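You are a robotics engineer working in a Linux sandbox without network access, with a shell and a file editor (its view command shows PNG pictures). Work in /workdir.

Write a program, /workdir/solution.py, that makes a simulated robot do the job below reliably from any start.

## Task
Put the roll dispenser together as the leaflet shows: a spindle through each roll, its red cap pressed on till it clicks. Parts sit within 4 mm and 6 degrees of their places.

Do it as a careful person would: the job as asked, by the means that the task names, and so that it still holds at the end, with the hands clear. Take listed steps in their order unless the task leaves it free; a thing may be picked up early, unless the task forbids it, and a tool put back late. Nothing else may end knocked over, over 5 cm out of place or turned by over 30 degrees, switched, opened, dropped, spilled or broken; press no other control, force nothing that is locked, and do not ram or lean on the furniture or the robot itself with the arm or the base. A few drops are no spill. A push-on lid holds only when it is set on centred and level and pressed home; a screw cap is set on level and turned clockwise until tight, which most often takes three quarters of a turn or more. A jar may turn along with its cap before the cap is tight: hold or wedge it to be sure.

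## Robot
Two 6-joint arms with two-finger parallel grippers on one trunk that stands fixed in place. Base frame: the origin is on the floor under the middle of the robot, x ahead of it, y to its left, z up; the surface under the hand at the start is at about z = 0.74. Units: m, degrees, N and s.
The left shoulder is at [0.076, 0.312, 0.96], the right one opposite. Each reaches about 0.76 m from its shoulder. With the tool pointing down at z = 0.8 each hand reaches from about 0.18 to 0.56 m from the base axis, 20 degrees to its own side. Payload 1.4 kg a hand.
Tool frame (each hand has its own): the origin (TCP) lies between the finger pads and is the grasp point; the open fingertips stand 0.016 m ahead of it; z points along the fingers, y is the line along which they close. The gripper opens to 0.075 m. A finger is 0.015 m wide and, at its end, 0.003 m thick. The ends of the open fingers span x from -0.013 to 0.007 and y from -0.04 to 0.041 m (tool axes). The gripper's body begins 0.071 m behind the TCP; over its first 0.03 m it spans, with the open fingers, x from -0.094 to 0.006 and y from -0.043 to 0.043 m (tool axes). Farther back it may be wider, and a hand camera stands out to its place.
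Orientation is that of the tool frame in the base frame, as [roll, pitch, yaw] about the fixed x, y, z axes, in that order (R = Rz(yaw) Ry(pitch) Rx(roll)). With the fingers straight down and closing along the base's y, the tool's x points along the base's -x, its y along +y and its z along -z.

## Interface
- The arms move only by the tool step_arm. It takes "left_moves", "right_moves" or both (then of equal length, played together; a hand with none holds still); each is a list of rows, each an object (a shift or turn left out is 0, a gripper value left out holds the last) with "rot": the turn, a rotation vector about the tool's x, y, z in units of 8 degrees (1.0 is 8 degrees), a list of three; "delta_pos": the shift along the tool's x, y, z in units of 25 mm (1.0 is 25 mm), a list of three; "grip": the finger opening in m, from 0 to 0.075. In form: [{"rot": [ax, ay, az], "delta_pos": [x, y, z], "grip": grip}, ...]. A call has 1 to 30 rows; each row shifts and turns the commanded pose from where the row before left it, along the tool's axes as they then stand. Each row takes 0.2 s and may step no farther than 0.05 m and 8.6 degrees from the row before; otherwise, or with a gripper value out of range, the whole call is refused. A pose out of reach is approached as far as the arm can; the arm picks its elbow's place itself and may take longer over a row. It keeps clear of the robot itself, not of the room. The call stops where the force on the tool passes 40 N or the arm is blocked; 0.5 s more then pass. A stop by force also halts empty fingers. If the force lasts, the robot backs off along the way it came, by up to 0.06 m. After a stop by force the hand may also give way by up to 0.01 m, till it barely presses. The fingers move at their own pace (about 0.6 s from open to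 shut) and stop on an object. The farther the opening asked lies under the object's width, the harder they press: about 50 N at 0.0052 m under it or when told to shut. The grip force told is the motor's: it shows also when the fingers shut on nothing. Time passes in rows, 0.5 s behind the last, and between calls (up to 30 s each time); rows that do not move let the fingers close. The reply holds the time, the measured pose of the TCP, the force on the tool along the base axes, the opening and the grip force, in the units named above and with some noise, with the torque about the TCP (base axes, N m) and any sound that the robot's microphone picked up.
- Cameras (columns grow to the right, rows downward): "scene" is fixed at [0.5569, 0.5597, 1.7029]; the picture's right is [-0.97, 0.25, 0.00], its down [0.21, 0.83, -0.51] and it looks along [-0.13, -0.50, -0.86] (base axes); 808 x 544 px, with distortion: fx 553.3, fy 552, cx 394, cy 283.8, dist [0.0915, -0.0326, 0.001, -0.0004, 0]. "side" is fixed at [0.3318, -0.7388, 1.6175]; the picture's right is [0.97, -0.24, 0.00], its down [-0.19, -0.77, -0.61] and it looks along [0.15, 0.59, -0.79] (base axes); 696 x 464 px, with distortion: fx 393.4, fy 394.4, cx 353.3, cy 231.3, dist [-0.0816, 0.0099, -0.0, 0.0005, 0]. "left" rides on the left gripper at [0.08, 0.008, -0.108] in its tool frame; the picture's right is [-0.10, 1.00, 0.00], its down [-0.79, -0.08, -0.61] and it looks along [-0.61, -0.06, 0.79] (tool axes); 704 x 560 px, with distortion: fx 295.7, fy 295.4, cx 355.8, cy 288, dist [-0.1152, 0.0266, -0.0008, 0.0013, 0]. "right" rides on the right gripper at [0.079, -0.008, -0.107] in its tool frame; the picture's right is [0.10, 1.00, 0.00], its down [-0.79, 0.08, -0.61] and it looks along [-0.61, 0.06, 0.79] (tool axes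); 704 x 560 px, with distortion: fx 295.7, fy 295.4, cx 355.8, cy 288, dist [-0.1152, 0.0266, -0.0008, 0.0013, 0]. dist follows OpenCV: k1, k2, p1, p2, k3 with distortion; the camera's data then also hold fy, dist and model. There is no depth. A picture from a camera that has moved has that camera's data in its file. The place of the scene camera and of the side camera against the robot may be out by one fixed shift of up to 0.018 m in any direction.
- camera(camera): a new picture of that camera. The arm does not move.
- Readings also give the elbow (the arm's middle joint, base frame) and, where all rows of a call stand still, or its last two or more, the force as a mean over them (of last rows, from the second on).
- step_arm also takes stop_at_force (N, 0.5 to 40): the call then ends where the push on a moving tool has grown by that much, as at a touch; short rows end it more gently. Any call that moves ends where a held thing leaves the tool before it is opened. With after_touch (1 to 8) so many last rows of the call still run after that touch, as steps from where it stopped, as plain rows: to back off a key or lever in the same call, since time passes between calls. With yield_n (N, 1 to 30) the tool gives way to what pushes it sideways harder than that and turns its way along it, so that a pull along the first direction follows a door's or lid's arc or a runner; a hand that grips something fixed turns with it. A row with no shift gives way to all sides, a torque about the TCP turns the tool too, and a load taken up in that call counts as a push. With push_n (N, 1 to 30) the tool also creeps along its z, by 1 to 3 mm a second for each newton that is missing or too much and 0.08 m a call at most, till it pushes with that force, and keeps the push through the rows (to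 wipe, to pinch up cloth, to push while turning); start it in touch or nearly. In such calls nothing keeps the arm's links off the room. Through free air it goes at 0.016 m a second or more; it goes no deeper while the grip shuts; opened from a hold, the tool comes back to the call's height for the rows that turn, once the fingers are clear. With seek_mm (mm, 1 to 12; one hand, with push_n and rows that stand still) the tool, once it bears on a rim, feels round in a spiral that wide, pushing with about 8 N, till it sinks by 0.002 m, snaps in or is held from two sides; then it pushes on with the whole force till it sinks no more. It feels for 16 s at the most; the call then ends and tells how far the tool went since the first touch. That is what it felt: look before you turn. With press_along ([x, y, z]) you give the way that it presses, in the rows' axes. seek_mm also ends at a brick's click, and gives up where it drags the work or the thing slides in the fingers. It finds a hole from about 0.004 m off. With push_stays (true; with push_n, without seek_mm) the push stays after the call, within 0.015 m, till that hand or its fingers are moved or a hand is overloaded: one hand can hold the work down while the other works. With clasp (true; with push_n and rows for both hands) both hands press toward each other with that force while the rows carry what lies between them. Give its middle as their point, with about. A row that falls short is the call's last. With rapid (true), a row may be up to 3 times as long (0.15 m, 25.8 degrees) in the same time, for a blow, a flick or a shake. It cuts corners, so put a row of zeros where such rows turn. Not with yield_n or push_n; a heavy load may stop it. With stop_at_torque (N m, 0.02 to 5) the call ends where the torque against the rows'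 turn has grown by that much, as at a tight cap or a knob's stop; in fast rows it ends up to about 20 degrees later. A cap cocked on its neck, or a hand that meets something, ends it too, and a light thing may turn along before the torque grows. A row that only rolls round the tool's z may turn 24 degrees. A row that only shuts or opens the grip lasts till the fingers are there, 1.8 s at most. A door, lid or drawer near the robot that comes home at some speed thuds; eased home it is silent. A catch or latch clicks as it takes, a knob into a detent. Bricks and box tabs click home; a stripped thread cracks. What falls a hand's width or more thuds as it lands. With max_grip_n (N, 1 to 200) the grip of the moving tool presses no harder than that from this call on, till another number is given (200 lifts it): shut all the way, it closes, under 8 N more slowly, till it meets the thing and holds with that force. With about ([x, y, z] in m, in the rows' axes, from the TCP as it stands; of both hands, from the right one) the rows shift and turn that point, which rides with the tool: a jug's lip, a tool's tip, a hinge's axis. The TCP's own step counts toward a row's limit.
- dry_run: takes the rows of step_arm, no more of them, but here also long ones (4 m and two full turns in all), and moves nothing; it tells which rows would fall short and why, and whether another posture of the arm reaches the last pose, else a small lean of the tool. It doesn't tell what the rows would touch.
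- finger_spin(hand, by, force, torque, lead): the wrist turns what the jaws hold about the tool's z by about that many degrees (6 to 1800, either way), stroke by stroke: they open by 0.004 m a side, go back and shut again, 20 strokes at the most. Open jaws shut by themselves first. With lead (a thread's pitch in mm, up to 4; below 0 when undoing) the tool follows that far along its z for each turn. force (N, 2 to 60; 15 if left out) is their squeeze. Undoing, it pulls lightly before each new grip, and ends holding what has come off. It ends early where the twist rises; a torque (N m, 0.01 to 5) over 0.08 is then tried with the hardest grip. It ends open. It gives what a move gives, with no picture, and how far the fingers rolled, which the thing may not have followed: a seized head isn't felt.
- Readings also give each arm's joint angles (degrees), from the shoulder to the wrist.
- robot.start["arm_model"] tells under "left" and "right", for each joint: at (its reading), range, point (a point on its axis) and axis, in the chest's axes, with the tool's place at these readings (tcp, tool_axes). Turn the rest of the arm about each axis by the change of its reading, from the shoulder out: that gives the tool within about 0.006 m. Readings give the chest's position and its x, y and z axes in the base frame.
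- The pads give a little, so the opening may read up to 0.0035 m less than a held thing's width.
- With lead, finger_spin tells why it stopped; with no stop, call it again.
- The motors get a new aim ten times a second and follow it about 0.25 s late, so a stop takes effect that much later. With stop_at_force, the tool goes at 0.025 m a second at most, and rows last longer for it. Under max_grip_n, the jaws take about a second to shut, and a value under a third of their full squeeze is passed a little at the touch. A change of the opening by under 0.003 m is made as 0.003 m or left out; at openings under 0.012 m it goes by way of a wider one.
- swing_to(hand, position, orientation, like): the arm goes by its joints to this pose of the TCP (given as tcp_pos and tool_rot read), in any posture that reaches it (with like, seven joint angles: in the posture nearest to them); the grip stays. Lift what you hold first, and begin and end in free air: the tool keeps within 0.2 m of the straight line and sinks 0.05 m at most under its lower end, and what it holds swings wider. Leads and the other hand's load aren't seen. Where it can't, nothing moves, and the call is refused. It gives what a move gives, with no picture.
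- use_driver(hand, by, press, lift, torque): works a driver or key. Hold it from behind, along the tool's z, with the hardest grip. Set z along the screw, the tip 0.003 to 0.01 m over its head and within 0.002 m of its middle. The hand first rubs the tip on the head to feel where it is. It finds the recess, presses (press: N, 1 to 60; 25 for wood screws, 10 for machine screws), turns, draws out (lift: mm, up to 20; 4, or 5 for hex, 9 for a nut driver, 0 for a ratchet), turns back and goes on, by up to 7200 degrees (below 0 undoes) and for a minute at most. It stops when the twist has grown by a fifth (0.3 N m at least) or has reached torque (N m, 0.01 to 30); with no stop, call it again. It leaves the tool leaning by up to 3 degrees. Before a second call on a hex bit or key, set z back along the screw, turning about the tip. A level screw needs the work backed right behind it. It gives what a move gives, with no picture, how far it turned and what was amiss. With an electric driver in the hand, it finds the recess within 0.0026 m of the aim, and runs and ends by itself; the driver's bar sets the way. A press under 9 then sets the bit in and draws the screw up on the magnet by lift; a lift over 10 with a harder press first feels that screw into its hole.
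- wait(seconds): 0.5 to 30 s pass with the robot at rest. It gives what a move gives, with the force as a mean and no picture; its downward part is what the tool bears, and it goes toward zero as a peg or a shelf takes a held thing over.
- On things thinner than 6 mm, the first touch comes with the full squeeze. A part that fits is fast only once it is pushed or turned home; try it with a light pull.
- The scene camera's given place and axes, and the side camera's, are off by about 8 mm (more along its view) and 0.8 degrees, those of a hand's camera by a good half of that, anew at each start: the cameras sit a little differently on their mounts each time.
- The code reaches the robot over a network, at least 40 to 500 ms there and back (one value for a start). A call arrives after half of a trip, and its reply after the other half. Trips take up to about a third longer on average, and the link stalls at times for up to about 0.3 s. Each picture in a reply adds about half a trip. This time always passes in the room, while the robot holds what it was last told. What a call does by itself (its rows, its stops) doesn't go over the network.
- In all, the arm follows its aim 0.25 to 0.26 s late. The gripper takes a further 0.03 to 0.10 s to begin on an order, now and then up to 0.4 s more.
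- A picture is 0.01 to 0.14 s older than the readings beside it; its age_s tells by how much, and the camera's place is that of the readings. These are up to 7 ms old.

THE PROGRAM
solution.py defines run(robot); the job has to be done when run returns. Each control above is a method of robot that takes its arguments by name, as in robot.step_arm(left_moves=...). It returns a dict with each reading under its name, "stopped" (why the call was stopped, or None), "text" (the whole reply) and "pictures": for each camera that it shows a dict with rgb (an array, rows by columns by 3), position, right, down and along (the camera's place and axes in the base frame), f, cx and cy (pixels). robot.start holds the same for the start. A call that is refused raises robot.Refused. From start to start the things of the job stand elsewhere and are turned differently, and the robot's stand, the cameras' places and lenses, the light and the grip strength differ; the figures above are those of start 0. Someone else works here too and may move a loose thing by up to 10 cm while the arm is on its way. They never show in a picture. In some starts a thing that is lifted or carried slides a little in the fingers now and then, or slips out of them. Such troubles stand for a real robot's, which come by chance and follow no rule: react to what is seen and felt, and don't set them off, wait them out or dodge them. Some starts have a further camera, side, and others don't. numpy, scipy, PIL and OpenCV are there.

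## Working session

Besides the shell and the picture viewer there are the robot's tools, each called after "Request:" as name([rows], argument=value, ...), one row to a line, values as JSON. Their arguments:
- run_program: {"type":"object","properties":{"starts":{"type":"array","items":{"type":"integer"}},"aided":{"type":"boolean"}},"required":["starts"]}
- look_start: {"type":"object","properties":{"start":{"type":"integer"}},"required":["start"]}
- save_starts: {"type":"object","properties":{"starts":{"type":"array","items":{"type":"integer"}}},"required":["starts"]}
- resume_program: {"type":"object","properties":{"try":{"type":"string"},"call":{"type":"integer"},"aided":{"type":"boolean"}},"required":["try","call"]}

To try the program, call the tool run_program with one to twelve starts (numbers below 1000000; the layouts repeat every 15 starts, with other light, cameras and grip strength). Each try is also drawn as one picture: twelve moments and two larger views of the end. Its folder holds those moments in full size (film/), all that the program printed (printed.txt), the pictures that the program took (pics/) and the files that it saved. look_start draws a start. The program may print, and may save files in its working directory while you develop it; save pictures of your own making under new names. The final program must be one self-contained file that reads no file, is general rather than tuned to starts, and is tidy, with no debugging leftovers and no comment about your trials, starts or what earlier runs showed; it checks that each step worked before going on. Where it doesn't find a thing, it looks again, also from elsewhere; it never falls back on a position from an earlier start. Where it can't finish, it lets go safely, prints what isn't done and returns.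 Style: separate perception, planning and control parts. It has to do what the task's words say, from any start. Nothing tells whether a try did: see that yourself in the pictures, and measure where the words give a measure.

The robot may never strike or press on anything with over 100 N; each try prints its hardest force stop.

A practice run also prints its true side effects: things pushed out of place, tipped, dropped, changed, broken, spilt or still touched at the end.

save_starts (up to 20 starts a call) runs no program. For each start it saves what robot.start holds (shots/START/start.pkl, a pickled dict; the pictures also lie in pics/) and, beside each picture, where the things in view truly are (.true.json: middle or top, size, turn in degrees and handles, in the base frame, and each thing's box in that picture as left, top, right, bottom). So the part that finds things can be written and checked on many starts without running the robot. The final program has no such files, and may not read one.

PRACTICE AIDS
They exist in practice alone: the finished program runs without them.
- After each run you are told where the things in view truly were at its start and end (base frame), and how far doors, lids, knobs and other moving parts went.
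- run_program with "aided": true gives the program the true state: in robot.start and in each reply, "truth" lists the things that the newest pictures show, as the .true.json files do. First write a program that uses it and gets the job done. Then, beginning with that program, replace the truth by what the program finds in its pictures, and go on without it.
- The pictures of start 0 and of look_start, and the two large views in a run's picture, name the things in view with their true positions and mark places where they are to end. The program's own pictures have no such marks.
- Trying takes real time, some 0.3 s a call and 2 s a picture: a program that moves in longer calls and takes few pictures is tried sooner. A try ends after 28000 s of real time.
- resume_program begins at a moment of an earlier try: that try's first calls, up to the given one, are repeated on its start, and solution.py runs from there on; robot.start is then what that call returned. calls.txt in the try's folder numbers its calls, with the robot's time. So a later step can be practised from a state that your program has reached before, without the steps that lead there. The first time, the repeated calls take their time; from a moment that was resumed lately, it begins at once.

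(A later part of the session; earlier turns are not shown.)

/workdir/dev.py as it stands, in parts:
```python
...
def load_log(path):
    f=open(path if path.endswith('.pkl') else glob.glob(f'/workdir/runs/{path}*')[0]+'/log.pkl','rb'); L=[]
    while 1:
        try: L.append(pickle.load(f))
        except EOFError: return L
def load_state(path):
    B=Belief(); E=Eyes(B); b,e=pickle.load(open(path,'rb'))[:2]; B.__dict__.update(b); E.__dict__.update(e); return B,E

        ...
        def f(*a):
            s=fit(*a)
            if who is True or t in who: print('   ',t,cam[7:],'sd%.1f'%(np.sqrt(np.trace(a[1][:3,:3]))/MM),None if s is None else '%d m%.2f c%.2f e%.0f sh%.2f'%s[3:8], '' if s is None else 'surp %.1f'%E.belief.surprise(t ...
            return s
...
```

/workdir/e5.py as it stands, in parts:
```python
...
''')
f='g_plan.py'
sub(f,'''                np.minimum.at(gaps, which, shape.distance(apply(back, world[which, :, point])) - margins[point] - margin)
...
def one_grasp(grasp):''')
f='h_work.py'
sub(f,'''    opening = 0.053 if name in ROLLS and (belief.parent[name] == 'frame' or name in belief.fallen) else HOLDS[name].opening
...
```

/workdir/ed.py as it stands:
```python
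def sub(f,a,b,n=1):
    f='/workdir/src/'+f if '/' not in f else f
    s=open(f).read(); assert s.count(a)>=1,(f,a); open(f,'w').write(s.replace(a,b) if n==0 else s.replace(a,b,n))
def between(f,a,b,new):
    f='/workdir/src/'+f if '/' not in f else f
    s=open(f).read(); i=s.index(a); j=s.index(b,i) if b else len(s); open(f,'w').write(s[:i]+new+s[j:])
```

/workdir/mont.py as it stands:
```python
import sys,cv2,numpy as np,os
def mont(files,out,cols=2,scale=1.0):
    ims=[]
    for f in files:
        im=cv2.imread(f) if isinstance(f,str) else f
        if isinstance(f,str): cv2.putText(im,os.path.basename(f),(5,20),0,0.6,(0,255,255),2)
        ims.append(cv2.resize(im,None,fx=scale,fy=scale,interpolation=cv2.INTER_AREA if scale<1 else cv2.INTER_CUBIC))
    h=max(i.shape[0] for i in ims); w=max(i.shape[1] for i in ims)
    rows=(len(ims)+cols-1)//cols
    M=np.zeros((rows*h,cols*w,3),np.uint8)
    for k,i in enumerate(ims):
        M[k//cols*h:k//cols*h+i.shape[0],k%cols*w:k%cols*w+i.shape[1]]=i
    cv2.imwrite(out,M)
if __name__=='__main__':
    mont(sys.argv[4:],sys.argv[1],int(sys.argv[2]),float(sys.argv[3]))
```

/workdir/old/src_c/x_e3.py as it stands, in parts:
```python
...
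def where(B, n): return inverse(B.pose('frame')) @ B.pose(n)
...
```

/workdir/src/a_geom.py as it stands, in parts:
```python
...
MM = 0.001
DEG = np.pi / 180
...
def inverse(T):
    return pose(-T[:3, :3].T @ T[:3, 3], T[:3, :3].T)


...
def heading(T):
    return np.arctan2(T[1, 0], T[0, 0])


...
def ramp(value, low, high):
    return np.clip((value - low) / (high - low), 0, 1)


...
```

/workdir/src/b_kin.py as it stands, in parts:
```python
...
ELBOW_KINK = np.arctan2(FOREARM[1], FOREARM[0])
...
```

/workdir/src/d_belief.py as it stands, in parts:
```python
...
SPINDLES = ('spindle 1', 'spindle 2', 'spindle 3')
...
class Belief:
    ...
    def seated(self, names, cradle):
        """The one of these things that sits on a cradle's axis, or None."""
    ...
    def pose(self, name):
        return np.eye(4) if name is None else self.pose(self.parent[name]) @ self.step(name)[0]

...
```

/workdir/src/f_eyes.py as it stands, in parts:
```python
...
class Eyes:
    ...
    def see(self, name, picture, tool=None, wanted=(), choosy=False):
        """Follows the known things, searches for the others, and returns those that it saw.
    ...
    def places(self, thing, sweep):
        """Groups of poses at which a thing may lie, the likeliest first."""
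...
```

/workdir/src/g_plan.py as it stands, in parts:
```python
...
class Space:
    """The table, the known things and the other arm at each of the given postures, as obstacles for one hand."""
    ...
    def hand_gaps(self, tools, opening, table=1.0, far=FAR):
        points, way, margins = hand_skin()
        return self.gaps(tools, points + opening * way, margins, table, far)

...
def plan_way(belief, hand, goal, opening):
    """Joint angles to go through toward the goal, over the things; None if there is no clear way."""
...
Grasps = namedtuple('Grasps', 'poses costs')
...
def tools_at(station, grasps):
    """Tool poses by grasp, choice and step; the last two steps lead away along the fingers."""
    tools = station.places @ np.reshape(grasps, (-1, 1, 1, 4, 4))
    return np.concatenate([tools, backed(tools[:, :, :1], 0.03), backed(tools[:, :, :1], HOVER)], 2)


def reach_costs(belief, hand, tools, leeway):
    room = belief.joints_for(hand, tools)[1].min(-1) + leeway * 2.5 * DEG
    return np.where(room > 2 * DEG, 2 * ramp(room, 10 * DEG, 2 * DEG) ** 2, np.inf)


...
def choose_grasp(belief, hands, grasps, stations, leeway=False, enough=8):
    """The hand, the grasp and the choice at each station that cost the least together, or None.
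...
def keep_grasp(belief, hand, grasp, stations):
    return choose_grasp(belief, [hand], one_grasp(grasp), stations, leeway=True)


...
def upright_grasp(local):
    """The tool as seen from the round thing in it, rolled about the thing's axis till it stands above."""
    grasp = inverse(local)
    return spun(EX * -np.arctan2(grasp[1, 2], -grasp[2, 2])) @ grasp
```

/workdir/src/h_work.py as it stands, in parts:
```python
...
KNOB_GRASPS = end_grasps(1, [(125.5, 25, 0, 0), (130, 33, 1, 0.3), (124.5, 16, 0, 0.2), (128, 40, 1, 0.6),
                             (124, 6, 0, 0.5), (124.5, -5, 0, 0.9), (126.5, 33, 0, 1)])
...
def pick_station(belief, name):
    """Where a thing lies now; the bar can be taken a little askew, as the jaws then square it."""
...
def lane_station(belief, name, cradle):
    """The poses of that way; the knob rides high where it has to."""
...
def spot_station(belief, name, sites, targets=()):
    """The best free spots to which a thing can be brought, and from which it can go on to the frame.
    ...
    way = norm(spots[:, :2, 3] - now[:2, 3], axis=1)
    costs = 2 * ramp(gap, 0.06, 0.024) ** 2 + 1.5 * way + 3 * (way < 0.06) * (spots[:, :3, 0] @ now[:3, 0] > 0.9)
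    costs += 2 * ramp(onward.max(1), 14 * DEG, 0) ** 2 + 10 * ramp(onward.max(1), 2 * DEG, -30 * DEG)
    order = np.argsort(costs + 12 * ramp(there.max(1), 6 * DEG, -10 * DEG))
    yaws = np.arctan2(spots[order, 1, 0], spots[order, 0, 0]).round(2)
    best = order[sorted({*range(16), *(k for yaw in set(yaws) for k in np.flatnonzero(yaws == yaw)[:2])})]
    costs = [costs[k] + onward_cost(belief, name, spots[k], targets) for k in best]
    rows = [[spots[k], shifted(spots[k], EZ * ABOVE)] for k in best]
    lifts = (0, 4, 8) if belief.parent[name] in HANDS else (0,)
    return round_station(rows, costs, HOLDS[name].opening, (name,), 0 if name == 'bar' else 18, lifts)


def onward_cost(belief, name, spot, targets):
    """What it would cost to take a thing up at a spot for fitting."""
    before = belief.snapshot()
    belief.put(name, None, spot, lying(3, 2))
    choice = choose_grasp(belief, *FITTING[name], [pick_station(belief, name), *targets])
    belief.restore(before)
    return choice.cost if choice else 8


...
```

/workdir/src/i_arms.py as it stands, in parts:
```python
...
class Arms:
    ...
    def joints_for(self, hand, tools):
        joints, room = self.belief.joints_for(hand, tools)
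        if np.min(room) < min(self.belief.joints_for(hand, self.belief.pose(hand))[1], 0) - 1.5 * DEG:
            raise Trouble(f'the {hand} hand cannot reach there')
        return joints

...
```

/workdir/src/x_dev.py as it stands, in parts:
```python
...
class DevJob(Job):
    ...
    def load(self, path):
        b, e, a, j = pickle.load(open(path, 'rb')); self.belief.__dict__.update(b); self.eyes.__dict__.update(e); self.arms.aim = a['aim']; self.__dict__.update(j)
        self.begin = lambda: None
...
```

View /workdir/v/a.png

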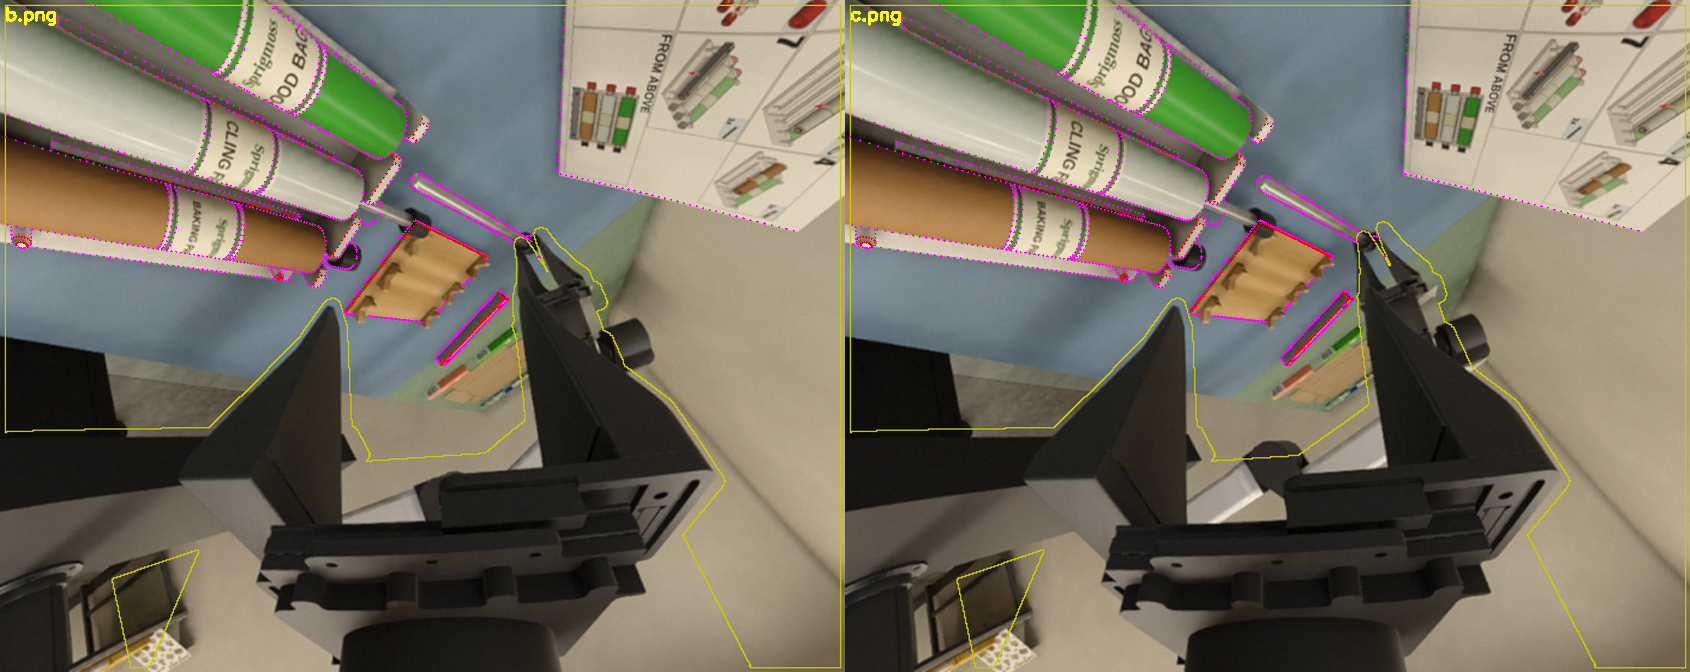

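```bash
cd /workdir; cat > t87.py <<'EOF'
from dev import *
def show(path):
    B,E=load_state(path)
    if not hasattr(B,'fallen'): B.fallen={}
    names=[n for n in SPINDLES if B.parent.get(n)!='frame']; cr=[c for c in range(3) if not B.seated(SPINDLES,c)]
    print(path,(B.pose('frame')[:2,3]/MM).round(),round(heading(B.pose('frame'))/DEG),names,cr)
    for name in names:
      for c in cr[:1]:
        st=[pick_station(B,name),lane_station(B,name,c)]; out=[]
        for g,gc in zip(*KNOB_GRASPS):
            ch=choose_grasp(B,['right'],Grasps(g[None],np.array([gc])),st); l=choose_grasp(B,['right'],Grasps(g[None],np.array([gc])),st[1:])
            def bend(s,k): return (B.joints_for('right',tools_at(s,g)[0,k])[0][:,2].min()-ELBOW_KINK)/DEG
            out.append('%s/%s'%(ch and '%.1f(%.0f)'%(ch.cost,bend(st[1],ch.picks[1])), l and '%.1f(%.0f)'%(l.cost,bend(st[1],l.picks[0]))))
        print('  ',name,c,*out)
import re
for d in sys.argv[1:]:
    d=glob.glob(f'runs/{d}')[0]
    k=re.findall(r'==== fit_spindle\(\) after call (\d+)',open(d+'/trace.txt').read())[0]
    show(f'{d}/step{k}.pkl')
EOF
python3 t87.py 034_start117 028_start97 024_start95 018_start67 018_start73 028_start110 028_start104 018_start64 020_start89 020_start81 020_start87 015_start42 2>&1 | cut -c1-200
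```

```text
runs/034_start117/step104.pkl [457.  85.] -71 ['spindle 1', 'spindle 2', 'spindle 3'] [0, 1, 2]
   spindle 1 0 None/None None/None 3.3(22)/3.3(22) None/None 2.5(41)/2.5(41) 3.4(39)/3.4(39) None/None
   spindle 2 0 None/None None/None 3.5(22)/3.3(22) None/None 2.5(41)/2.5(41) 3.4(39)/3.4(39) None/None
   spindle 3 0 None/None None/None 5.7(22)/3.3(22) None/None 2.9(41)/2.5(41) 3.5(39)/3.4(39) None/None
runs/028_start97/step95.pkl [418.  99.] -72 ['spindle 1', 'spindle 2', 'spindle 3'] [0, 1, 2]
   spindle 1 0 2.2(33)/2.0(33) 5.4(34)/3.5(34) 1.6(32)/1.6(32) None/3.9(23) 1.7(26)/1.7(26) 2.7(37)/2.7(37) 8.2(31)/5.1(31)
   spindle 2 0 2.7(33)/1.9(33) 4.9(34)/3.5(34) 1.6(32)/1.6(32) None/3.9(23) 1.7(26)/1.7(26) 2.7(37)/2.7(37) None/5.1(31)
   spindle 3 0 5.3(32)/1.7(32) 4.9(34)/3.5(34) 1.5(32)/1.3(32) None/3.9(23) 1.6(44)/1.6(44) 2.8(37)/2.7(37) None/4.2(31)
runs/024_start95/step107.pkl [ 362. -182.] -71 ['spindle 1', 'spindle 2', 'spindle 3'] [0, 1, 2]
   spindle 1 0 None/None None/None None/None None/None 3.1(33)/3.1(33) 3.1(35)/3.1(35) None/None
   spindle 2 0 None/None None/None None/None None/None 3.1(33)/3.1(33) 3.1(35)/3.1(35) None/None
   spindle 3 0 None/None None/None None/None None/None 3.0(27)/2.9(27) 2.9(32)/2.8(32) None/None
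runs/018_start67/step98.pkl [420.  97.] -73 ['spindle 1', 'spindle 2', 'spindle 3'] [0, 1, 2]
   spindle 1 0 None/None 5.5(36)/3.7(36) 1.5(33)/1.5(33) None/3.8(24) 1.7(28)/1.7(28) 2.7(38)/2.7(38) None/None
   spindle 2 0 2.4(34)/1.9(34) 4.9(36)/3.7(36) 1.5(33)/1.5(33) None/3.8(24) 1.7(28)/1.7(28) 2.7(38)/2.7(38) None/None
   spindle 3 0 None/None 4.9(35)/3.5(35) 1.7(33)/1.5(33) None/3.8(24) 1.6(27)/1.5(27) 2.8(38)/2.7(38) None/None
runs/018_start73/step97.pkl [467. 119.] -84 ['spindle 1', 'spindle 2', 'spindle 3'] [0, 1, 2]
   spindle 1 0 0.8(40)/0.6(40) None/0.9(30) 0.5(29)/0.5(29) None/1.0(43) 0.9(37)/0.9(37) 4.2(19)/4.2(19) None/2.0(32)
   spindle 2 0 1.2(40)/0.6(40) None/0.9(30) 0.5(29)/0.5(29) None/1.0(43) 0.9(37)/0.9(37) 4.2(19)/4.2(19) None/2.0(32)
   spindle 3 0 None/0.3(40) None/0.9(30) 0.9(29)/0.5(29) None/1.0(43) 1.1(37)/0.9(37) 4.3(19)/4.2(19) None/1.7(32)
runs/028_start110/step99.pkl [ 333. -181.] -78 ['spindle 1', 'spindle 2', 'spindle 3'] [0, 1, 2]
   spindle 1 0 None/None None/None 2.0(25)/2.0(25) None/None 1.4(39)/1.4(39) 1.8(37)/1.8(37) None/None
   spindle 2 0 None/None None/None 2.1(25)/2.0(25) None/None 1.4(39)/1.4(39) 1.8(37)/1.8(37) None/None
   spindle 3 0 None/None None/None 2.4(25)/2.0(25) None/None 1.6(39)/1.4(39) 1.5(35)/1.5(35) None/None
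runs/028_start104/step125.pkl [ 353. -160.] -70 ['spindle 1', 'spindle 2', 'spindle 3'] [0, 1, 2]
   spindle 1 0 None/None None/None None/None None/None None/3.8(25) 9.2(40)/3.4(40) None/None
   spindle 2 0 None/None None/None None/None None/None None/3.8(25) None/3.4(40) None/None
   spindle 3 0 None/None None/None None/None None/None None/2.8(35) None/2.8(35) None/None
runs/018_start64/step114.pkl [ 446. -161.] -93 ['spindle 1', 'spindle 2', 'spindle 3'] [0, 1, 2]
   spindle 1 0 None/3.1(22) None/None 4.1(32)/1.6(32) None/None 1.8(36)/1.4(36) 2.1(38)/2.1(38) None/None
   spindle 2 0 None/3.1(22) None/None None/1.4(30) None/None 3.1(35)/1.1(35) 2.1(37)/1.8(37) None/None
   spindle 3 0 None/3.1(22) None/None None/1.6(32) None/None None/1.4(36) 6.0(38)/2.1(38) None/None
runs/020_start89/step104.pkl [ 341. -155.] -70 ['spindle 1', 'spindle 2', 'spindle 3'] [0, 1, 2]
   spindle 1 0 None/None None/None None/None None/None None/2.5(37) 7.3(38)/3.0(38) None/None
   spindle 2 0 None/None None/None None/None None/None None/2.5(37) None/3.0(38) None/None
   spindle 3 0 None/None None/None None/None None/None None/1.8(32) None/2.4(33) None/None
runs/020_start81/step109.pkl [357. 240.] -73 ['spindle 1', 'spindle 2', 'spindle 3'] [0, 1, 2]
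   spindle 1 0 0.7(29)/0.7(29) 1.9(36)/1.9(36) 1.1(36)/1.1(36) 2.2(28)/1.4(28) 2.3(22)/2.3(22) None/None None/None
   spindle 2 0 0.7(29)/0.7(29) 1.9(36)/1.9(36) 1.1(36)/1.1(36) 2.2(28)/1.4(28) 2.3(22)/2.3(22) None/None 1.9(35)/1.9(35)
   spindle 3 0 0.5(29)/0.5(29) 1.7(36)/1.7(36) 0.9(36)/0.9(36) 1.6(28)/1.2(28) 2.1(22)/2.1(22) None/None None/None
runs/020_start87/step105.pkl [398.  59.] -73 ['spindle 1', 'spindle 2', 'spindle 3'] [0, 1, 2]
   spindle 1 0 3.1(30)/2.9(30) None/3.1(31) 1.5(29)/1.5(29) None/None 1.4(42)/1.4(42) 2.1(37)/2.1(37) None/None
   spindle 2 0 3.6(30)/2.9(30) None/3.1(31) 1.6(29)/1.5(29) None/None 1.5(42)/1.4(42) 2.1(37)/2.1(37) None/None
   spindle 3 0 6.7(29)/1.3(29) None/3.1(30) 2.4(28)/1.1(28) None/None 1.5(42)/1.1(42) 1.9(36)/1.8(36) None/None
runs/015_start42/step100.pkl [474.  84.] -76 ['spindle 1', 'spindle 2', 'spindle 3'] [0, 1, 2]
   spindle 1 0 3.4(30)/2.4(30) None/3.8(34) 1.7(30)/1.7(30) None/4.0(21) 1.8(43)/1.8(43) 2.8(37)/2.8(37) None/None
   spindle 2 0 None/2.4(30) None/3.8(34) 1.8(30)/1.7(30) None/4.0(21) 1.8(43)/1.8(43) 2.8(37)/2.8(37) None/None
   spindle 3 0 None/2.2(29) None/3.8(34) 4.0(30)/1.7(30) None/4.0(21) 2.2(43)/1.8(43) 3.0(37)/2.8(37) None/None
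```

```bash
cd /workdir; cat > e8.py <<'EOF'
from ed import *
sub('g_plan.py','''    room = belief.joints_for(hand, tools)[1].min(-1) + leeway * 2.5 * DEG
    return np.where(room > 2 * DEG, 2 * ramp(room, 10 * DEG, 2 * DEG) ** 2, np.inf)
''','''    """What speaks against each row of poses: joints near their limits, and above all a stretched arm."""
    q, room = belief.joints_for(hand, tools)
    room, bend = room.min(-1) + leeway * 2.5 * DEG, q[..., 2].min(-1) - ELBOW_KINK
    costs = 2 * ramp(room, 10 * DEG, 2 * DEG) ** 2 + 3 * ramp(bend, 38 * DEG, 14 * DEG) ** 2
    return np.where(room > 2 * DEG, costs, np.inf)
''')
sub('h_work.py','return choice.cost if choice else 8','return choice.cost if choice else 10')
EOF
python3 e8.py; sed -n 378,404p runs/034_start117/trace.txt | cut -c1-250;  sed -n 455,470p runs/034_start117/trace.txt | cut -c1-250; sed -n 506,520p runs/034_start117/trace.txt | cut -c1-250; cat src/b_kin.py
```

```text
  368 t842 let_go>back_off>line R n5 at[ 310 -318  823] F[ 1  0 -1] w43.9 lead[ 0 -1  0  0  0  0] push0   
369 LOOK right by confirm 0.6s rest:-9,-7,0/-1 s1:-9,-2,-1/-61
  370 t848 approach>go>travel R n23 at[ 312 -340  824] F[0 0 1] w43.9 lead[0 0 0 0 0 0] push0   
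371 LOOK right by confirm 0.6s rest:-9,-6,0/-1 bar:-13,-7,-1/-1 s1:-9,-4,-1/-61
  372 t850 close_in>descend>line R n3 at[ 314 -339  791] F[-1  0  0] w43.9 lead[0 0 0 0 0 0] push0   
  373 t851 close_in>descend>line R n3 at[ 313 -336  760] F[ 1 -1 -1] w43.9 lead[0 0 0 0 0 0] push0   
  374 t853 take>close_in>grip R n1 at[ 313 -336  760] F[-1  1  0] w26.9 lead[0 0 0 0 0 0] push0   
  375 t854 fetch>lift>line R n5 at[ 314 -336  819] F[-1  0 -3] w26.9 lead[0 0 0 0 0 1] push0   
  376 t858 watch_tip>go>travel L n16 at[512  94 970] F[0 0 1] w74.5 lead[0 1 0 0 0 0] push0   
  377 t861 line_up>go>travel R n13 at[ 652 -263  816] F[-6  1  1] w26.9 lead[0 0 0 0 1 0] push0 on frame [132.8  75.6  75.2] [376.8  73.5  72.5]  
378 LOOK left by line_up 2.3s frame:-4,-5,1/-1 rest:-9,-7,0/-1 green:-3,-5,0/0 white:-3,-4,0/-1 brown:-4,-4,0/-1 bar:-12,-7,-1/-1 s1:-5,5,22/175 s2:-5,-4,0/-1
TROUBLE Trouble('the right hand cannot reach there') ['attempt', 'method', 'fit_spindle', 'thread', 'aim_spindle', 'line_up', 'go', 'way_to', 'joints_for']
  379 t864 attempt>empty_hand>exert L n1 at[512  95 969] F[1 0 0] w74.5 lead[0 1 0 0 0 0] push0   
  380 t865 attempt>empty_hand>exert R n1 at[ 651 -263  818] F[-4  1  0] w26.9 lead[0 0 0 0 1 0] push0 on frame [116.9  62.7  72. ] [360.4  66.3  87.9]  
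  381 t866 empty_hand>set_down_here>line R n1 at[ 649 -262  807] F[2 0 0] w26.9 lead[ 0  0  0 -1  1  0] push0   
  382 t867 empty_hand>set_down_here>line R n1 at[ 651 -263  795] F[ 7  0 -1] w26.9 lead[ 0  0 -1  0  1  0] push0   
  383 t868 empty_hand>set_down_here>line R n1 at[ 652 -262  791] F[2 0 0] w26.9 lead[ 0  1 -1  0  1  0] push0   
  384 t869 empty_hand>set_down_here>line R n2 at[ 651 -263  778] F[-1  0  0] w26.9 lead[ 0  1 -2  1  1  0] push0   
  385 t870 empty_hand>set_down_here>line R n2 at[ 651 -261  768] F[-1  0  1] w26.9 lead[ 0  1 -1  1  0  0] push0   
  386 t871 empty_hand>set_down_here>line R n2 at[ 654 -262  761] F[-3  0  4] w27.1 lead[0 0 0 0 0 0] push0   
  387 t872 empty_hand>set_down_here>line R n2 at[ 652 -261  758] F[-2 -5 15] w27.1 lead[ 1  1  0 -1 -2  0] push0   
  388 t873 empty_hand>let_go>grip R n1 at[ 658 -260  761] F[-6 -3 15] w41.8 lead[ 0  1  0  0 -3  0] push0   
  389 t874 let_go>back_off>line R n5 at[ 634 -281  817] F[-1  0 -1] w42.0 lead[0 0 0 0 0 0] push0   
  390 t878 park>retire>travel L n16 at[271 422 971] F[2 2 1] w74.5 lead[0 0 0 0 0 0] push0   
  391 t881 park>retire>travel R n12 at[ 272 -417  967] F[2 0 1] w42.0 lead[-1  0 -1  1  0  1] push0   
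392 LOOK scene by take_stock 4.1s frame:-4,-5,1/-1 rest:-9,-6,0/-1 s1:152,202,10/157 c1:2,-3,0/0 c2:1,-3,-1/0 c3:-1,-2,0/0
393 LOOK side by take_stock 3.5s frame:-4,-5,1/-1 rest:-9,-6,0/-1 green:-4,-5,0/0 white:-3,-4,0/-1 brown:-5,-5,0/-1 bar:-12,-7,-1/-1 s1:-7,-6,-1/180 s2:-5,-4,0/-1 c1:2,-3,0/0 c2:1,-3,-1/0 c3:-1,-2,0/0
  438 t1086 line_up>go>travel R n8 at[ 653 -253  822] F[-6  1  0] w26.9 lead[ 0  0  1 -1  1  0] push0 on frame [124.4  79.   82.8] [368.3  79.2  76. ]  
439 LOOK left by line_up 2.0s frame:-4,-5,1/-1 rest:-8,-6,0/-1 green:-4,-6,0/0 white:-4,-4,0/-1 brown:-4,-4,0/-1 bar:-12,-7,-1/-1 s1:-6,-6,10/-178 s2:-5,-4,0/-1
TROUBLE Trouble('the right hand cannot reach there') ['attempt', 'method', 'fit_spindle', 'thread', 'aim_spindle', 'line_up', 'go', 'settle', 'line', 'joints_for']
  440 t1089 attempt>empty_hand>exert L n1 at[512  95 967] F[0 1 0] w74.5 lead[ 0  1 -1  0  0  0] push0   
  441 t1090 attempt>empty_hand>exert R n1 at[ 652 -253  822] F[-4  0  0] w26.9 lead[0 0 1 0 1 0] push0 on frame [122.4  89.5  50.6] [364.6  76.4  77.5]  
  442 t1094 park>retire>travel L n16 at[270 421 969] F[0 0 0] w74.5 lead[0 0 0 1 0 1] push0   
  443 t1102 lay_down>go>travel R n30 at[305 -79 803] F[ 1  3 -1] w26.9 lead[ 0 -1  1  0 -1  1] push0   
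444 LOOK right by lay_down 1.6s frame:-4,-5,1/-1 rest:-8,-6,0/-1 green:-4,-6,0/0 white:-4,-4,0/-1 brown:-5,-4,1/-1 s2:-5,-3,0/-1
  445 t1105 empty_hand>lay_down>line R n3 at[310 -81 773] F[1 0 1] w26.9 lead[ 0  0  1  0 -1  0] push0   
  446 t1106 empty_hand>lay_down>line R n3 at[310 -85 764] F[-2  4 16] w26.9 lead[ 0  1  1 -2  1  0] push0   
  447 t1107 lay_down>let_go>grip R n1 at[310 -85 758] F[-1 -1  4] w43.9 lead[ 0  0  1 -1  1  0] push0   
  448 t1108 let_go>back_off>line R n5 at[312 -67 818] F[ 1  0 -2] w43.9 lead[ 0 -1  1  0  0  0] push0   
449 LOOK right by confirm 2.1s frame:-4,-6,1/-1 rest:-9,-7,0/-1 green:-4,-7,0/-1 white:-4,-5,0/-1 s1:-8,-4,-1/-178 s2:-5,-5,0/-1
  450 t1114 park>retire>travel R n12 at[ 272 -418  968] F[ 2 -1  1] w43.9 lead[0 0 0 1 0 0] push0   
451 LOOK scene by take_stock 1.0s frame:-4,-6,1/-1 rest:-9,-7,0/-1 s1:-8,-4,-1/-178 c1:2,-4,0/-1 c2:1,-4,-1/0 c3:-1,-3,0/0
452 LOOK side by take_stock 1.7s frame:-4,-6,1/-1 rest:-9,-7,0/-1 green:-4,-7,0/0 white:-4,-5,0/-1 brown:-5,-5,0/-1 bar:-13,-8,-1/-1 s1:-8,-4,-1/-178 s2:-5,-5,0/-1 c1:2,-4,0/0 c2:1,-4,-1/0 c3:-1,-3,0/0
  487 t1184 go>settle>line R n1 at[ 657 -260  817] F[ 6  0 -1] w26.9 lead[ 0  0 -1  0  1  0] push0 on frame [124.7  76.2  79.7] [368.6  76.6  73.6]  
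488 LOOK left by line_up 2.1s frame:-4,-6,1/-1 rest:-8,-7,0/-1 green:-4,-7,0/-1 white:-4,-6,0/-1 brown:-5,-6,0/-1 bar:-13,-8,-1/-1 s1:-9,5,9/178 s2:-5,-5,0/-1
TROUBLE Trouble('the right hand cannot reach there') ['attempt', 'method', 'fit_spindle', 'thread', 'aim_spindle', 'line_up', 'go', 'way_to', 'joints_for']
  489 t1187 attempt>empty_hand>exert L n1 at[528  96 968] F[2 0 0] w74.5 lead[ 0  0  0  0 -1  0] push0   
  490 t1188 attempt>empty_hand>exert R n1 at[ 656 -261  817] F[2 0 0] w26.9 lead[ 0  0 -1  0  1  0] push0 on frame [111.3  75.6  91.4] [355.   73.3  79.7]  
  491 t1189 empty_hand>set_down_here>line R n2 at[ 657 -260  807] F[ 6  0 -1] w26.9 lead[ 0  0 -1  0  1  0] push0   
  492 t1190 empty_hand>set_down_here>line R n2 at[ 657 -261  797] F[0 0 0] w26.9 lead[0 0 0 0 1 0] push0   
  493 t1191 empty_hand>set_down_here>line R n2 at[ 655 -260  783] F[-1  0 -2] w26.9 lead[ 0  0 -1  0  1  0] push0   
  494 t1192 empty_hand>set_down_here>line R n1 at[ 658 -260  782] F[ 3 -1 -1] w26.9 lead[0 0 0 0 1 0] push0   
  495 t1192 empty_hand>let_go>grip R n1 at[ 657 -260  778] F[ 6 -1 -2] w41.8 lead[ 0  0 -1  1  0  0] push0   
  496 t1194 let_go>back_off>line R n5 at[ 634 -276  837] F[ 4 -1 -1] w41.8 lead[ 0  0  1 -1  0  0] push0   
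  497 t1198 park>retire>travel L n16 at[270 419 970] F[0 1 1] w74.5 lead[ 0  1 -1  0  0  0] push0   
  498 t1201 park>retire>travel R n12 at[ 271 -417  970] F[ 2 -1  1] w41.8 lead[0 0 0 0 0 1] push0   
499 LOOK scene by take_stock 4.3s frame:-4,-6,1/-1 rest:-8,-7,0/-1 s1:115,169,10/-30 c1:2,-4,0/-1 c2:1,-4,-1/0 c3:-1,-3,0/0
500 LOOK side by take_stock 3.6s frame:-4,-6,1/-1 rest:-9,-7,0/-1 green:-4,-7,0/0 white:-4,-6,0/-1 brown:-5,-6,0/-1 bar:-13,-8,-1/-1 s1:-8,-8,-1/-2 s2:-5,-5,0/-1 c1:2,-4,0/0 c2:1,-4,-1/0 c3:-1,-3,0/0
# ======================================================================================
# Kinematics
# ======================================================================================
SIDE = {'left': 1.0, 'right': -1.0}
HANDS = tuple(SIDE)
OTHER = {'left': 'right', 'right': 'left'}
SHOULDER_OFFSET, UPPER_ARM, FOREARM, WRIST_DROP = 0.02, 0.264, (0.245, 0.06), 0.074
ELBOW_KINK = np.arctan2(FOREARM[1], FOREARM[0])
WRIST_IN_TOOL = np.array([-0.044, 0.0, -0.1663])
TOOL_DOWN = np.diag([-1.0, 1.0, -1.0])
JOINT_LOW = np.array([-110, -60, 2, -88, -88, -118]) * DEG
JOINT_HIGH = np.array([110, 118, 175, 88, 88, 118]) * DEG
JOINT_STIFFNESS = np.array([200.0, 200.0, 200.0, 11.0, 11.0, 11.0])
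ARM_RADIUS, OPEN = 0.045, 0.075


def shoulder(hand):
    return np.array([0.06, 0.3 * SIDE[hand], 0.96])


def chain(q):
    """The tool's pose, and a point on and the direction of each joint's axis, seen from the shoulder."""
    R = turn(EZ * q[0])
    pitch_axis = R[:, 1]
    points = [np.zeros(3), R[:, 0] * SHOULDER_OFFSET]
    R = R @ turn(EY * q[1])
    points.append(points[-1] + R[:, 2] * UPPER_ARM)
    R = R @ turn(EY * (q[2] - np.pi / 2))
    points.append(points[-1] + R[:, 0] * FOREARM[0] + R[:, 2] * FOREARM[1])
    R = R @ turn(EY * (q[3] - np.pi / 2))
    wrist, yaw_axis = points[-1] - R[:, 2] * WRIST_DROP, R[:, 0]
    R = R @ turn(EX * q[4])
    roll_axis = R[:, 2]
    R = R @ turn(EZ * q[5]) @ TOOL_DOWN
    axes = [EZ, pitch_axis, pitch_axis, pitch_axis, yaw_axis, roll_axis]
    return pose(wrist - R @ WRIST_IN_TOOL, R), np.array(points + [wrist, wrist]), np.array(axes)


def solve_joints(T):
    """Joint angles for one pose or a stack of poses seen from the shoulder (elbow straight if too far)."""
    R = T[..., :3, :3]
    w = T[..., :3, 3] + R @ WRIST_IN_TOOL
    q1 = np.arctan2(w[..., 1], w[..., 0])
    out = np.stack([np.cos(q1), np.sin(q1), 0 * q1], -1)
    up = -R[..., :, 2]
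    q5 = np.arcsin(np.clip(-(up * np.cross(EZ, out)).sum(-1), -1, 1))
    lean = np.arctan2((up * out).sum(-1), up[..., 2])
    yaw_axis = out * np.cos(lean)[..., None] - EZ * np.sin(lean)[..., None]
    q6 = np.arctan2((-R[..., :, 0] * np.cross(up, yaw_axis)).sum(-1), (-R[..., :, 0] * yaw_axis).sum(-1))
    r = np.hypot(w[..., 0], w[..., 1]) - SHOULDER_OFFSET + WRIST_DROP * np.sin(lean)
    z = w[..., 2] + WRIST_DROP * np.cos(lean)
    fore = np.hypot(*FOREARM)
    bend = np.arccos(np.clip((r * r + z * z - UPPER_ARM ** 2 - fore ** 2) / (2 * UPPER_ARM * fore), -1, 1))
    q2 = np.arctan2(r, z) - np.arctan2(fore * np.sin(bend), UPPER_ARM + fore * np.cos(bend))
    q3 = bend + ELBOW_KINK
    return np.stack([q1, q2, q3, lean + np.pi - q2 - q3, q5, q6], -1)


def joint_room(q):
    """How far the joints stay from their limits and the elbow from being straight."""
    return np.minimum(np.minimum(q - JOINT_LOW, JOINT_HIGH - q).min(-1), (q[..., 2] - ELBOW_KINK - 14 * DEG) / 2)


def mount_gap(tools):
    """Roughly how far the hand stays, at each of the poses, from the platform and the arms' feet."""
    corners = np.array([(104, 0, -116), (0, 45, -85), (0, -45, -85), (-94, 45, -85), (-94, -45, -85), (-44, 0, -166)])
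    x, y, z = np.moveaxis(tools[..., :3, :3] @ corners.T * MM + tools[..., :3, 3:], -2, 0)
    gaps = np.maximum(np.minimum(np.maximum(x - 0.17, z - 0.86), x - 0.11), np.abs(y) - 0.44)
    return (gaps - (0, 0, 0, 0, 0, 0.04)).min(-1)


def arm_balls(points):
    """Centres of balls that cover an arm down to its wrist."""
    return np.vstack([np.linspace(a, b, count) for a, b, count in zip(points[1:], points[2:], (6, 6, 3))])


def tool_turn(azimuth=0.0, lean=0.0, spin=0.0):
    """Fingers down, spun about their axis, then leant outward along the given azimuth."""
    return turn(EZ * azimuth) @ turn(EY * -lean) @ turn(EZ * spin) @ TOOL_DOWN
```

```bash
cd /workdir; cat > t88.py <<'EOF'
from dev import *
d='runs/034_start117'; L=load_log(d+'/log.pkl')
for call in (315,378,439,488):
    name,kw,r=L[call]; B,E=load_state(f'{d}/pre{call}.pkl'); E.see('left',r['pictures']['left'],None,['frame'])
    n=B.load('right'); t=time.time(); st=spot_station(B,n,[B.pose('frame')]); c=keep_grasp(B,'right',upright_grasp(B.local[n]),[st])
    print(call,n,'%.1f'%(time.time()-t),c and (round(c.cost,1),(st.places[c.picks[0],0][:3,3]/MM).round(),heading(st.places[c.picks[0],0])/DEG))
    if c:
        T=st.places[c.picks[0],1]@upright_grasp(B.local[n]); q,room=B.joints_for('right',T); print('   room',room/DEG,'way',plan_way(B,'right',q,B.opening['right']) is not None)
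    st=lane_station(B,n,0); c=keep_grasp(B,'right',upright_grasp(B.local[n]),[st])
    print('   lane',c and (round(c.cost,1),c.picks,(B.joints_for('right',tools_at(st,c.grasp)[0,c.picks[0]])[0][:,2].min()-ELBOW_KINK)/DEG))
EOF
python3 t88.py; python3 - <<'EOF'
import re,subprocess
s=open('/workdir/t87.py').read().replace("for d in sys.argv[1:]:","show('runs/034_start117/step299.pkl');show('runs/034_start117/step452.pkl')\nfor d in sys.argv[1:]:")
open('/workdir/t87b.py','w').write(s)
EOF
python3 t87b.py 024_start95 028_start97
```

```text
315 spindle 1 1.6 None
   lane (np.float64(4.8), [np.int64(32)], np.float64(28.644793675660747))
378 spindle 1 1.2 None
   lane (np.float64(5.9), [np.int64(32)], np.float64(28.570021757609737))
439 spindle 1 1.3 (np.float64(1.4), array([ 310., -210.,  750.]), np.float64(90.0))
   room 35.10005003580187 way True
   lane (np.float64(5.2), [np.int64(21)], np.float64(22.664873633373194))
488 spindle 1 1.7 (np.float64(2.9), array([ 310., -210.,  754.]), np.float64(90.0))
   room 33.7763047252207 way True
   lane (np.float64(2.2), [np.int64(10)], np.float64(31.43944307863304))
runs/034_start117/step299.pkl [458.  82.] -71 ['spindle 1'] [0]
   spindle 1 0 None/None None/None None/None None/None 4.0(24)/4.0(24) 3.4(39)/3.4(39) None/None
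runs/034_start117/step452.pkl [457.  83.] -71 ['spindle 1'] [0]
   spindle 1 0 None/None None/None None/None None/None 4.0(24)/4.0(24) 3.4(39)/3.4(39) None/None
runs/024_start95/step107.pkl [ 362. -182.] -71 ['spindle 1', 'spindle 2', 'spindle 3'] [0, 1, 2]
   spindle 1 0 None/None None/None None/None None/None 3.2(33)/3.2(33) 3.2(35)/3.2(35) None/None
   spindle 2 0 None/None None/None None/None None/None 3.3(33)/3.2(33) 3.2(35)/3.2(35) None/None
   spindle 3 0 None/None None/None None/None None/None 3.4(30)/3.2(30) 3.0(32)/3.0(32) None/None
runs/028_start97/step95.pkl [418.  99.] -72 ['spindle 1', 'spindle 2', 'spindle 3'] [0, 1, 2]
   spindle 1 0 2.3(33)/2.1(33) 5.5(34)/3.6(34) 1.7(32)/1.7(32) None/5.1(23) 1.8(44)/1.8(44) 2.7(37)/2.7(37) 8.5(31)/5.3(31)
   spindle 2 0 2.8(33)/2.0(33) 5.0(34)/3.6(34) 1.7(32)/1.7(32) None/5.1(23) 1.8(44)/1.8(44) 2.7(37)/2.7(37) None/5.3(31)
   spindle 3 0 6.7(32)/1.9(32) 5.0(34)/3.6(34) 1.7(32)/1.5(32) None/5.1(23) 1.7(44)/1.6(44) 2.8(37)/2.7(37) None/4.5(31)
```

```bash
cd /workdir; cat > t89.py <<'EOF'
from dev import *
d='runs/034_start117'; L=load_log(d+'/log.pkl')
for call in (315,378):
    name,kw,r=L[call]; B,E=load_state(f'{d}/pre{call}.pkl'); n=B.load('right'); print(inverse(B.local[n])[:3]*[1,1,1,1000]); E.see('left',r['pictures']['left'],None,['frame'])
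    g=upright_grasp(B.local[n]); print(g[:3]*[1,1,1,1000])
    st=spot_station(B,n,[B.pose('frame')]); T=tools_at(st,g)[0]; rc=reach_costs(B,'right',T,True); sp=Space(B,'right',st.skip)
    ok=np.flatnonzero(np.isfinite(rc)); print(len(ok),len(rc))
    print(np.array([sp.hand_gaps(T[k],st.opening,2.5,0.008).min() for k in ok[:40]])/MM)
EOF
python3 t89.py
```

```text
[[ -0.99   0.02  -0.13 129.49]
 [  0.02   1.     0.     0.4 ]
 [  0.13  -0.    -0.99   1.6 ]]
[[ -0.99   0.03  -0.15 140.28]
 [  0.04   1.     0.     0.35]
 [  0.15  -0.01  -0.99 -11.83]]
459 651
[-50.99 -40.99 -30.99 -46.66 -36.66 -26.66 -41.43 -31.43 -21.43 -35.34 -25.34 -15.34 -40.83 -30.83 -20.83 -46.01 -36.01 -26.01 -50.28 -40.28 -30.28 -50.99 -40.99 -30.99 -46.66 -36.66 -26.66
 -41.43 -31.43 -21.43 -35.34 -25.34 -15.34 -40.83 -30.83 -20.83 -46.01 -36.01 -26.01 -50.28]
[[ -0.99   0.    -0.1  124.75]
 [  0.     1.     0.     0.  ]
 [  0.1    0.    -0.99   5.27]]
[[ -0.99   0.05  -0.16 140.82]
 [  0.05   1.     0.    -0.18]
 [  0.16  -0.01  -0.99 -11.94]]
462 630
[-50.95 -40.95 -30.95 -46.79 -36.79 -26.79 -41.72 -31.72 -21.72 -35.8  -25.8  -15.8  -41.18 -31.18 -21.18 -46.51 -36.51 -26.51 -50.93 -40.93 -30.93 -50.95 -40.95 -30.95 -46.79 -36.79 -26.79
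 -41.72 -31.72 -21.72 -35.8  -25.8  -15.8  -41.18 -31.18 -21.18 -46.51 -36.51 -26.51 -50.93]
```

```bash
cd /workdir; cat > e8.py <<'EOF'
from ed import *
sub('h_work.py','lifts = (0, 4, 8) if','lifts = (0, 4, 8, 14, 22) if')
EOF
python3 e8.py; python3 t88.py | grep -v lane; cat src/e_view.py | sed -n 75,210p
```

```text
315 spindle 1 3.0 (np.float64(15.5), array([ 310., -210.,  764.]), np.float64(-90.00000000000001))
   room 34.82124743288172 way True
378 spindle 1 1.2 (np.float64(30.7), array([ 310., -210.,  772.]), np.float64(-90.00000000000001))
   room 34.136360129526906 way True
439 spindle 1 1.5 (np.float64(1.4), array([ 310., -210.,  750.]), np.float64(90.0))
   room 35.10005003580187 way True
488 spindle 1 1.8 (np.float64(2.9), array([ 310., -210.,  754.]), np.float64(90.0))
   room 33.7763047252207 way True

    def redness(self, pixels):
        return self.red[self.index(pixels)] + 1

    def sample(self, pixels):
        pixels = pixels.astype(np.float32)
        return cv2.remap(self.contrast, pixels, None, cv2.INTER_LINEAR, borderMode=cv2.BORDER_REPLICATE)


class Fitter:
    """Finds the pose, in the camera's frame, that lays a shape's edges on those of a picture."""

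    def __init__(self, view, shape, others=()):
        self.view, self.shape, self.others = view, shape, others
        self.random, self.whole = np.random.default_rng(0), 1

    def in_plain_view(self, points):
        plain = self.view.shows(self.view.project(points))
        for shape, other in self.others:
            back = inverse(other)
            plain &= ~shape.hides(apply(back, points), back[:3, 3], 2 * MM)
        return plain

    def shows_patch(self, T, number):
        points, colour = self.shape.patches[number]
        pixels = self.view.project(apply(T, points))
        return (self.view.suits(pixels, colour) * self.view.shows(pixels)).mean() > 0.4

    def visible(self, T):
        """The edges that neither point at the camera nor lie behind other things."""
        eye = inverse(T)[:3, 3]
        edges = self.shape.outline(eye)
        keep = norm(np.cross(edges.tangent, unit(edges.point - eye)), axis=1) > 0.3
        self.whole = keep.sum()
        for shape, other in self.others:
            back = inverse(other)
            keep[keep] = ~shape.hides(apply(back @ T, edges.point[keep]), back[:3, 3], 0.0)
        return subset(edges, keep & (apply(T, edges.point)[:, 2] > 0.03))

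    def laid(self, edges, T):
        """Pixels, outward normals, the pixels' change with a twist, and pixels to a metre."""
        points = apply(T, edges.point)
        pixels = self.view.project(points)
        lens = (self.view.project(points[:, None] + 1e-5 * np.eye(3)) - pixels[:, None]).transpose(0, 2, 1) / 1e-5
        along = unit(np.einsum('nij,nj->ni', lens, edges.tangent @ T[:3, :3].T))
        normals = along[:, ::-1] * (-1, 1)
        facing = np.einsum('ni,nij,nj->n', normals, lens, edges.outward @ T[:3, :3].T)
        J = np.concatenate([lens, np.cross((points - T[:3, 3])[:, None], lens)], 2)
        return pixels, normals * np.where(facing < 0, -1, 1)[:, None], J, self.view.focus[0] / points[:, 2]

    def scatter(self, T, cov):
        """Tries many poses drawn from the prior, in ever narrower rounds, by the colours along the outline.

        Points that alone pin down some way of moving, as at the end of a long thing, weigh the more.
        """
        view, edges = self.view, self.visible(T)
        edges = subset(edges, (np.abs(view.project(apply(T, edges.point)) - view.centre) < view.size * 0.6).all(1))
        rim = edges.outward.any(1)
        edges = subset(edges, np.argsort(self.random.random(len(rim)) * np.where(rim, 1, 3))[:180])
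        if len(edges.point) < 8:
            return T
        rim = edges.outward.any(1)
        values, vectors = np.linalg.eigh(cov)
        root = vectors * np.sqrt(np.maximum(values, 0))
        centre, width = np.zeros(6), 1.3
        for _ in range(6):
            pixels, normals, J, scale = self.laid(edges, nudged(T, root @ centre))
            across = np.einsum('ni,nik->nk', normals, J @ root)
            blur = width * np.percentile(norm(across, axis=1), 80)
            if blur < 0.9:
                break
            weight = (across @ np.linalg.inv(across.T @ across + 30 * np.eye(6)) * across).sum(1)
            weight = 0.6 * weight / weight.sum() + 0.4 / len(weight)
            draws = self.random.normal(size=(1500 if blur > 6 else 500, 6)) * width
            tried = pixels + (draws @ (J @ root).reshape(-1, 6).T).reshape(len(draws), -1, 2)
            step = normals * np.clip(np.minimum(blur / 2, 4 * MM * scale), 2, 8)[:, None]
            gain = rim * (view.suits(tried - step, edges.colour) - view.suits(tried + step, edges.colour))
            if blur < 8:
                jump = np.abs(view.sample(tried + 1.2 * normals) - view.sample(tried - 1.2 * normals)).sum(2)
                gain = gain + 0.6 * jump / (jump + 15)
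            score = (gain * view.shows(tried)) @ weight - 0.002 * ((centre + draws) ** 2).sum(1)
            best = np.argsort(-score)[:8]
            best = best[norm((tried[best] - tried[best[0]]).mean(1), axis=1) < blur / 2]
            centre, width = centre + draws[best].mean(0), width * 0.42
        return nudged(T, root @ centre)

    def find_edges(self, edges, pixels, normals, reach):
        """How far along each normal the likeliest edge lies, and how clear it is."""
        offsets = np.arange(-reach - 1, reach + 1.01, 0.5)
        line = pixels[:, None] + normals[:, None] * offsets[:, None]
        aside = (normals[:, ::-1] * (1, -1))[:, None]
        profile = sum(self.view.sample(line + k * aside) for k in (-1, 0, 1)) / 3
        slope = norm(profile[:, 2:] - profile[:, :-2], axis=2)
        middle, line, offsets = slope[:, 1:-1], line[:, 2:-2], offsets[2:-2]
        colour, step = edges.colour[:, None], 2 * normals[:, None]
        sides = self.view.suits(line - step, colour) - self.view.suits(line + step, colour)
        score = middle / (middle + 4) * (1 + 0.7 * sides * edges.outward.any(1)[:, None])
        peaks = (middle >= slope[:, 2:]) & (middle > slope[:, :-2]) & (middle > 1.8)
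        score *= np.exp(-(offsets / reach) ** 2) * peaks
        rows, best = np.arange(len(pixels)), score.argmax(1)
        a, b, c = (slope[rows, best + k] for k in range(3))
        fraction = 0.25 * (a - c) / np.minimum(a - 2 * b + c, -1e-6)
        return offsets[best] + fraction, (score.max(1) > 0) * np.minimum(b / 6, 1)

    def fit(self, expected, cov, floor=spread(0.25, 0.1)):
        """The sighting nearest to the expected pose, or None where too little of the shape is in view."""
        cov = cov + spread(0.3, 0.15)
        T, stiffness = self.scatter(expected, cov), np.linalg.inv(cov)
        for turn_number, reach in enumerate((4, 3, 2, 2)):
            if turn_number % 2 == 0:
                edges = self.visible(T)
                edges = subset(edges, self.view.shows(self.view.project(apply(T, edges.point))))
                if len(edges.point) < 10:
                    return None
            pixels, normals, J, scale = self.laid(edges, T)
            J = np.einsum('ni,nik->nk', normals, J)
            offsets, clear = self.find_edges(edges, pixels, normals, reach)
            noise = 0.5 * np.sqrt(max(1.0, clear.sum() / 50))
            step, strayed = np.zeros(6), twist_between(expected, T)
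            for _ in range(5):
                weight = clear / (1 + ((offsets - J @ step) / (0.35 * reach)) ** 2) ** 2 / noise ** 2
                step = np.linalg.solve(J.T * weight @ J + stiffness, J.T * weight @ offsets - stiffness @ strayed)
            T = nudged(T, step)
        misses, rim = offsets - J @ step, edges.outward.any(1)
        swell = rim * np.hypot(0.3, 0.25 * MM * scale)
        packed = np.linalg.qr(np.c_[J, swell, misses] * np.sqrt(weight)[:, None], mode='r')[:6]
        A, bias, rest = packed[:, :6], packed[:, 6], packed[:, 7]
        whiten = np.linalg.inv(np.linalg.cholesky(np.eye(6) + np.outer(bias, bias) + A @ floor @ A.T))
        hits = (clear > 0) & (np.abs(misses) < 1.1)
        inside = self.view.suits(pixels - 2.5 * normals, edges.colour)[rim]
        ends = hits[rim & (np.abs(J[:, :3] @ T[:3, 0]) > 0.35 * scale)]
        return Sighting(T, whiten @ A, whiten @ rest, len(hits), hits.mean(), inside.mean() if rim.any() else 0.0,
                        (clear * hits).sum() - 0.6 * (~hits).sum(), len(hits) / self.whole,
                        ends.mean() if len(ends) >= 8 else 1.0)
```

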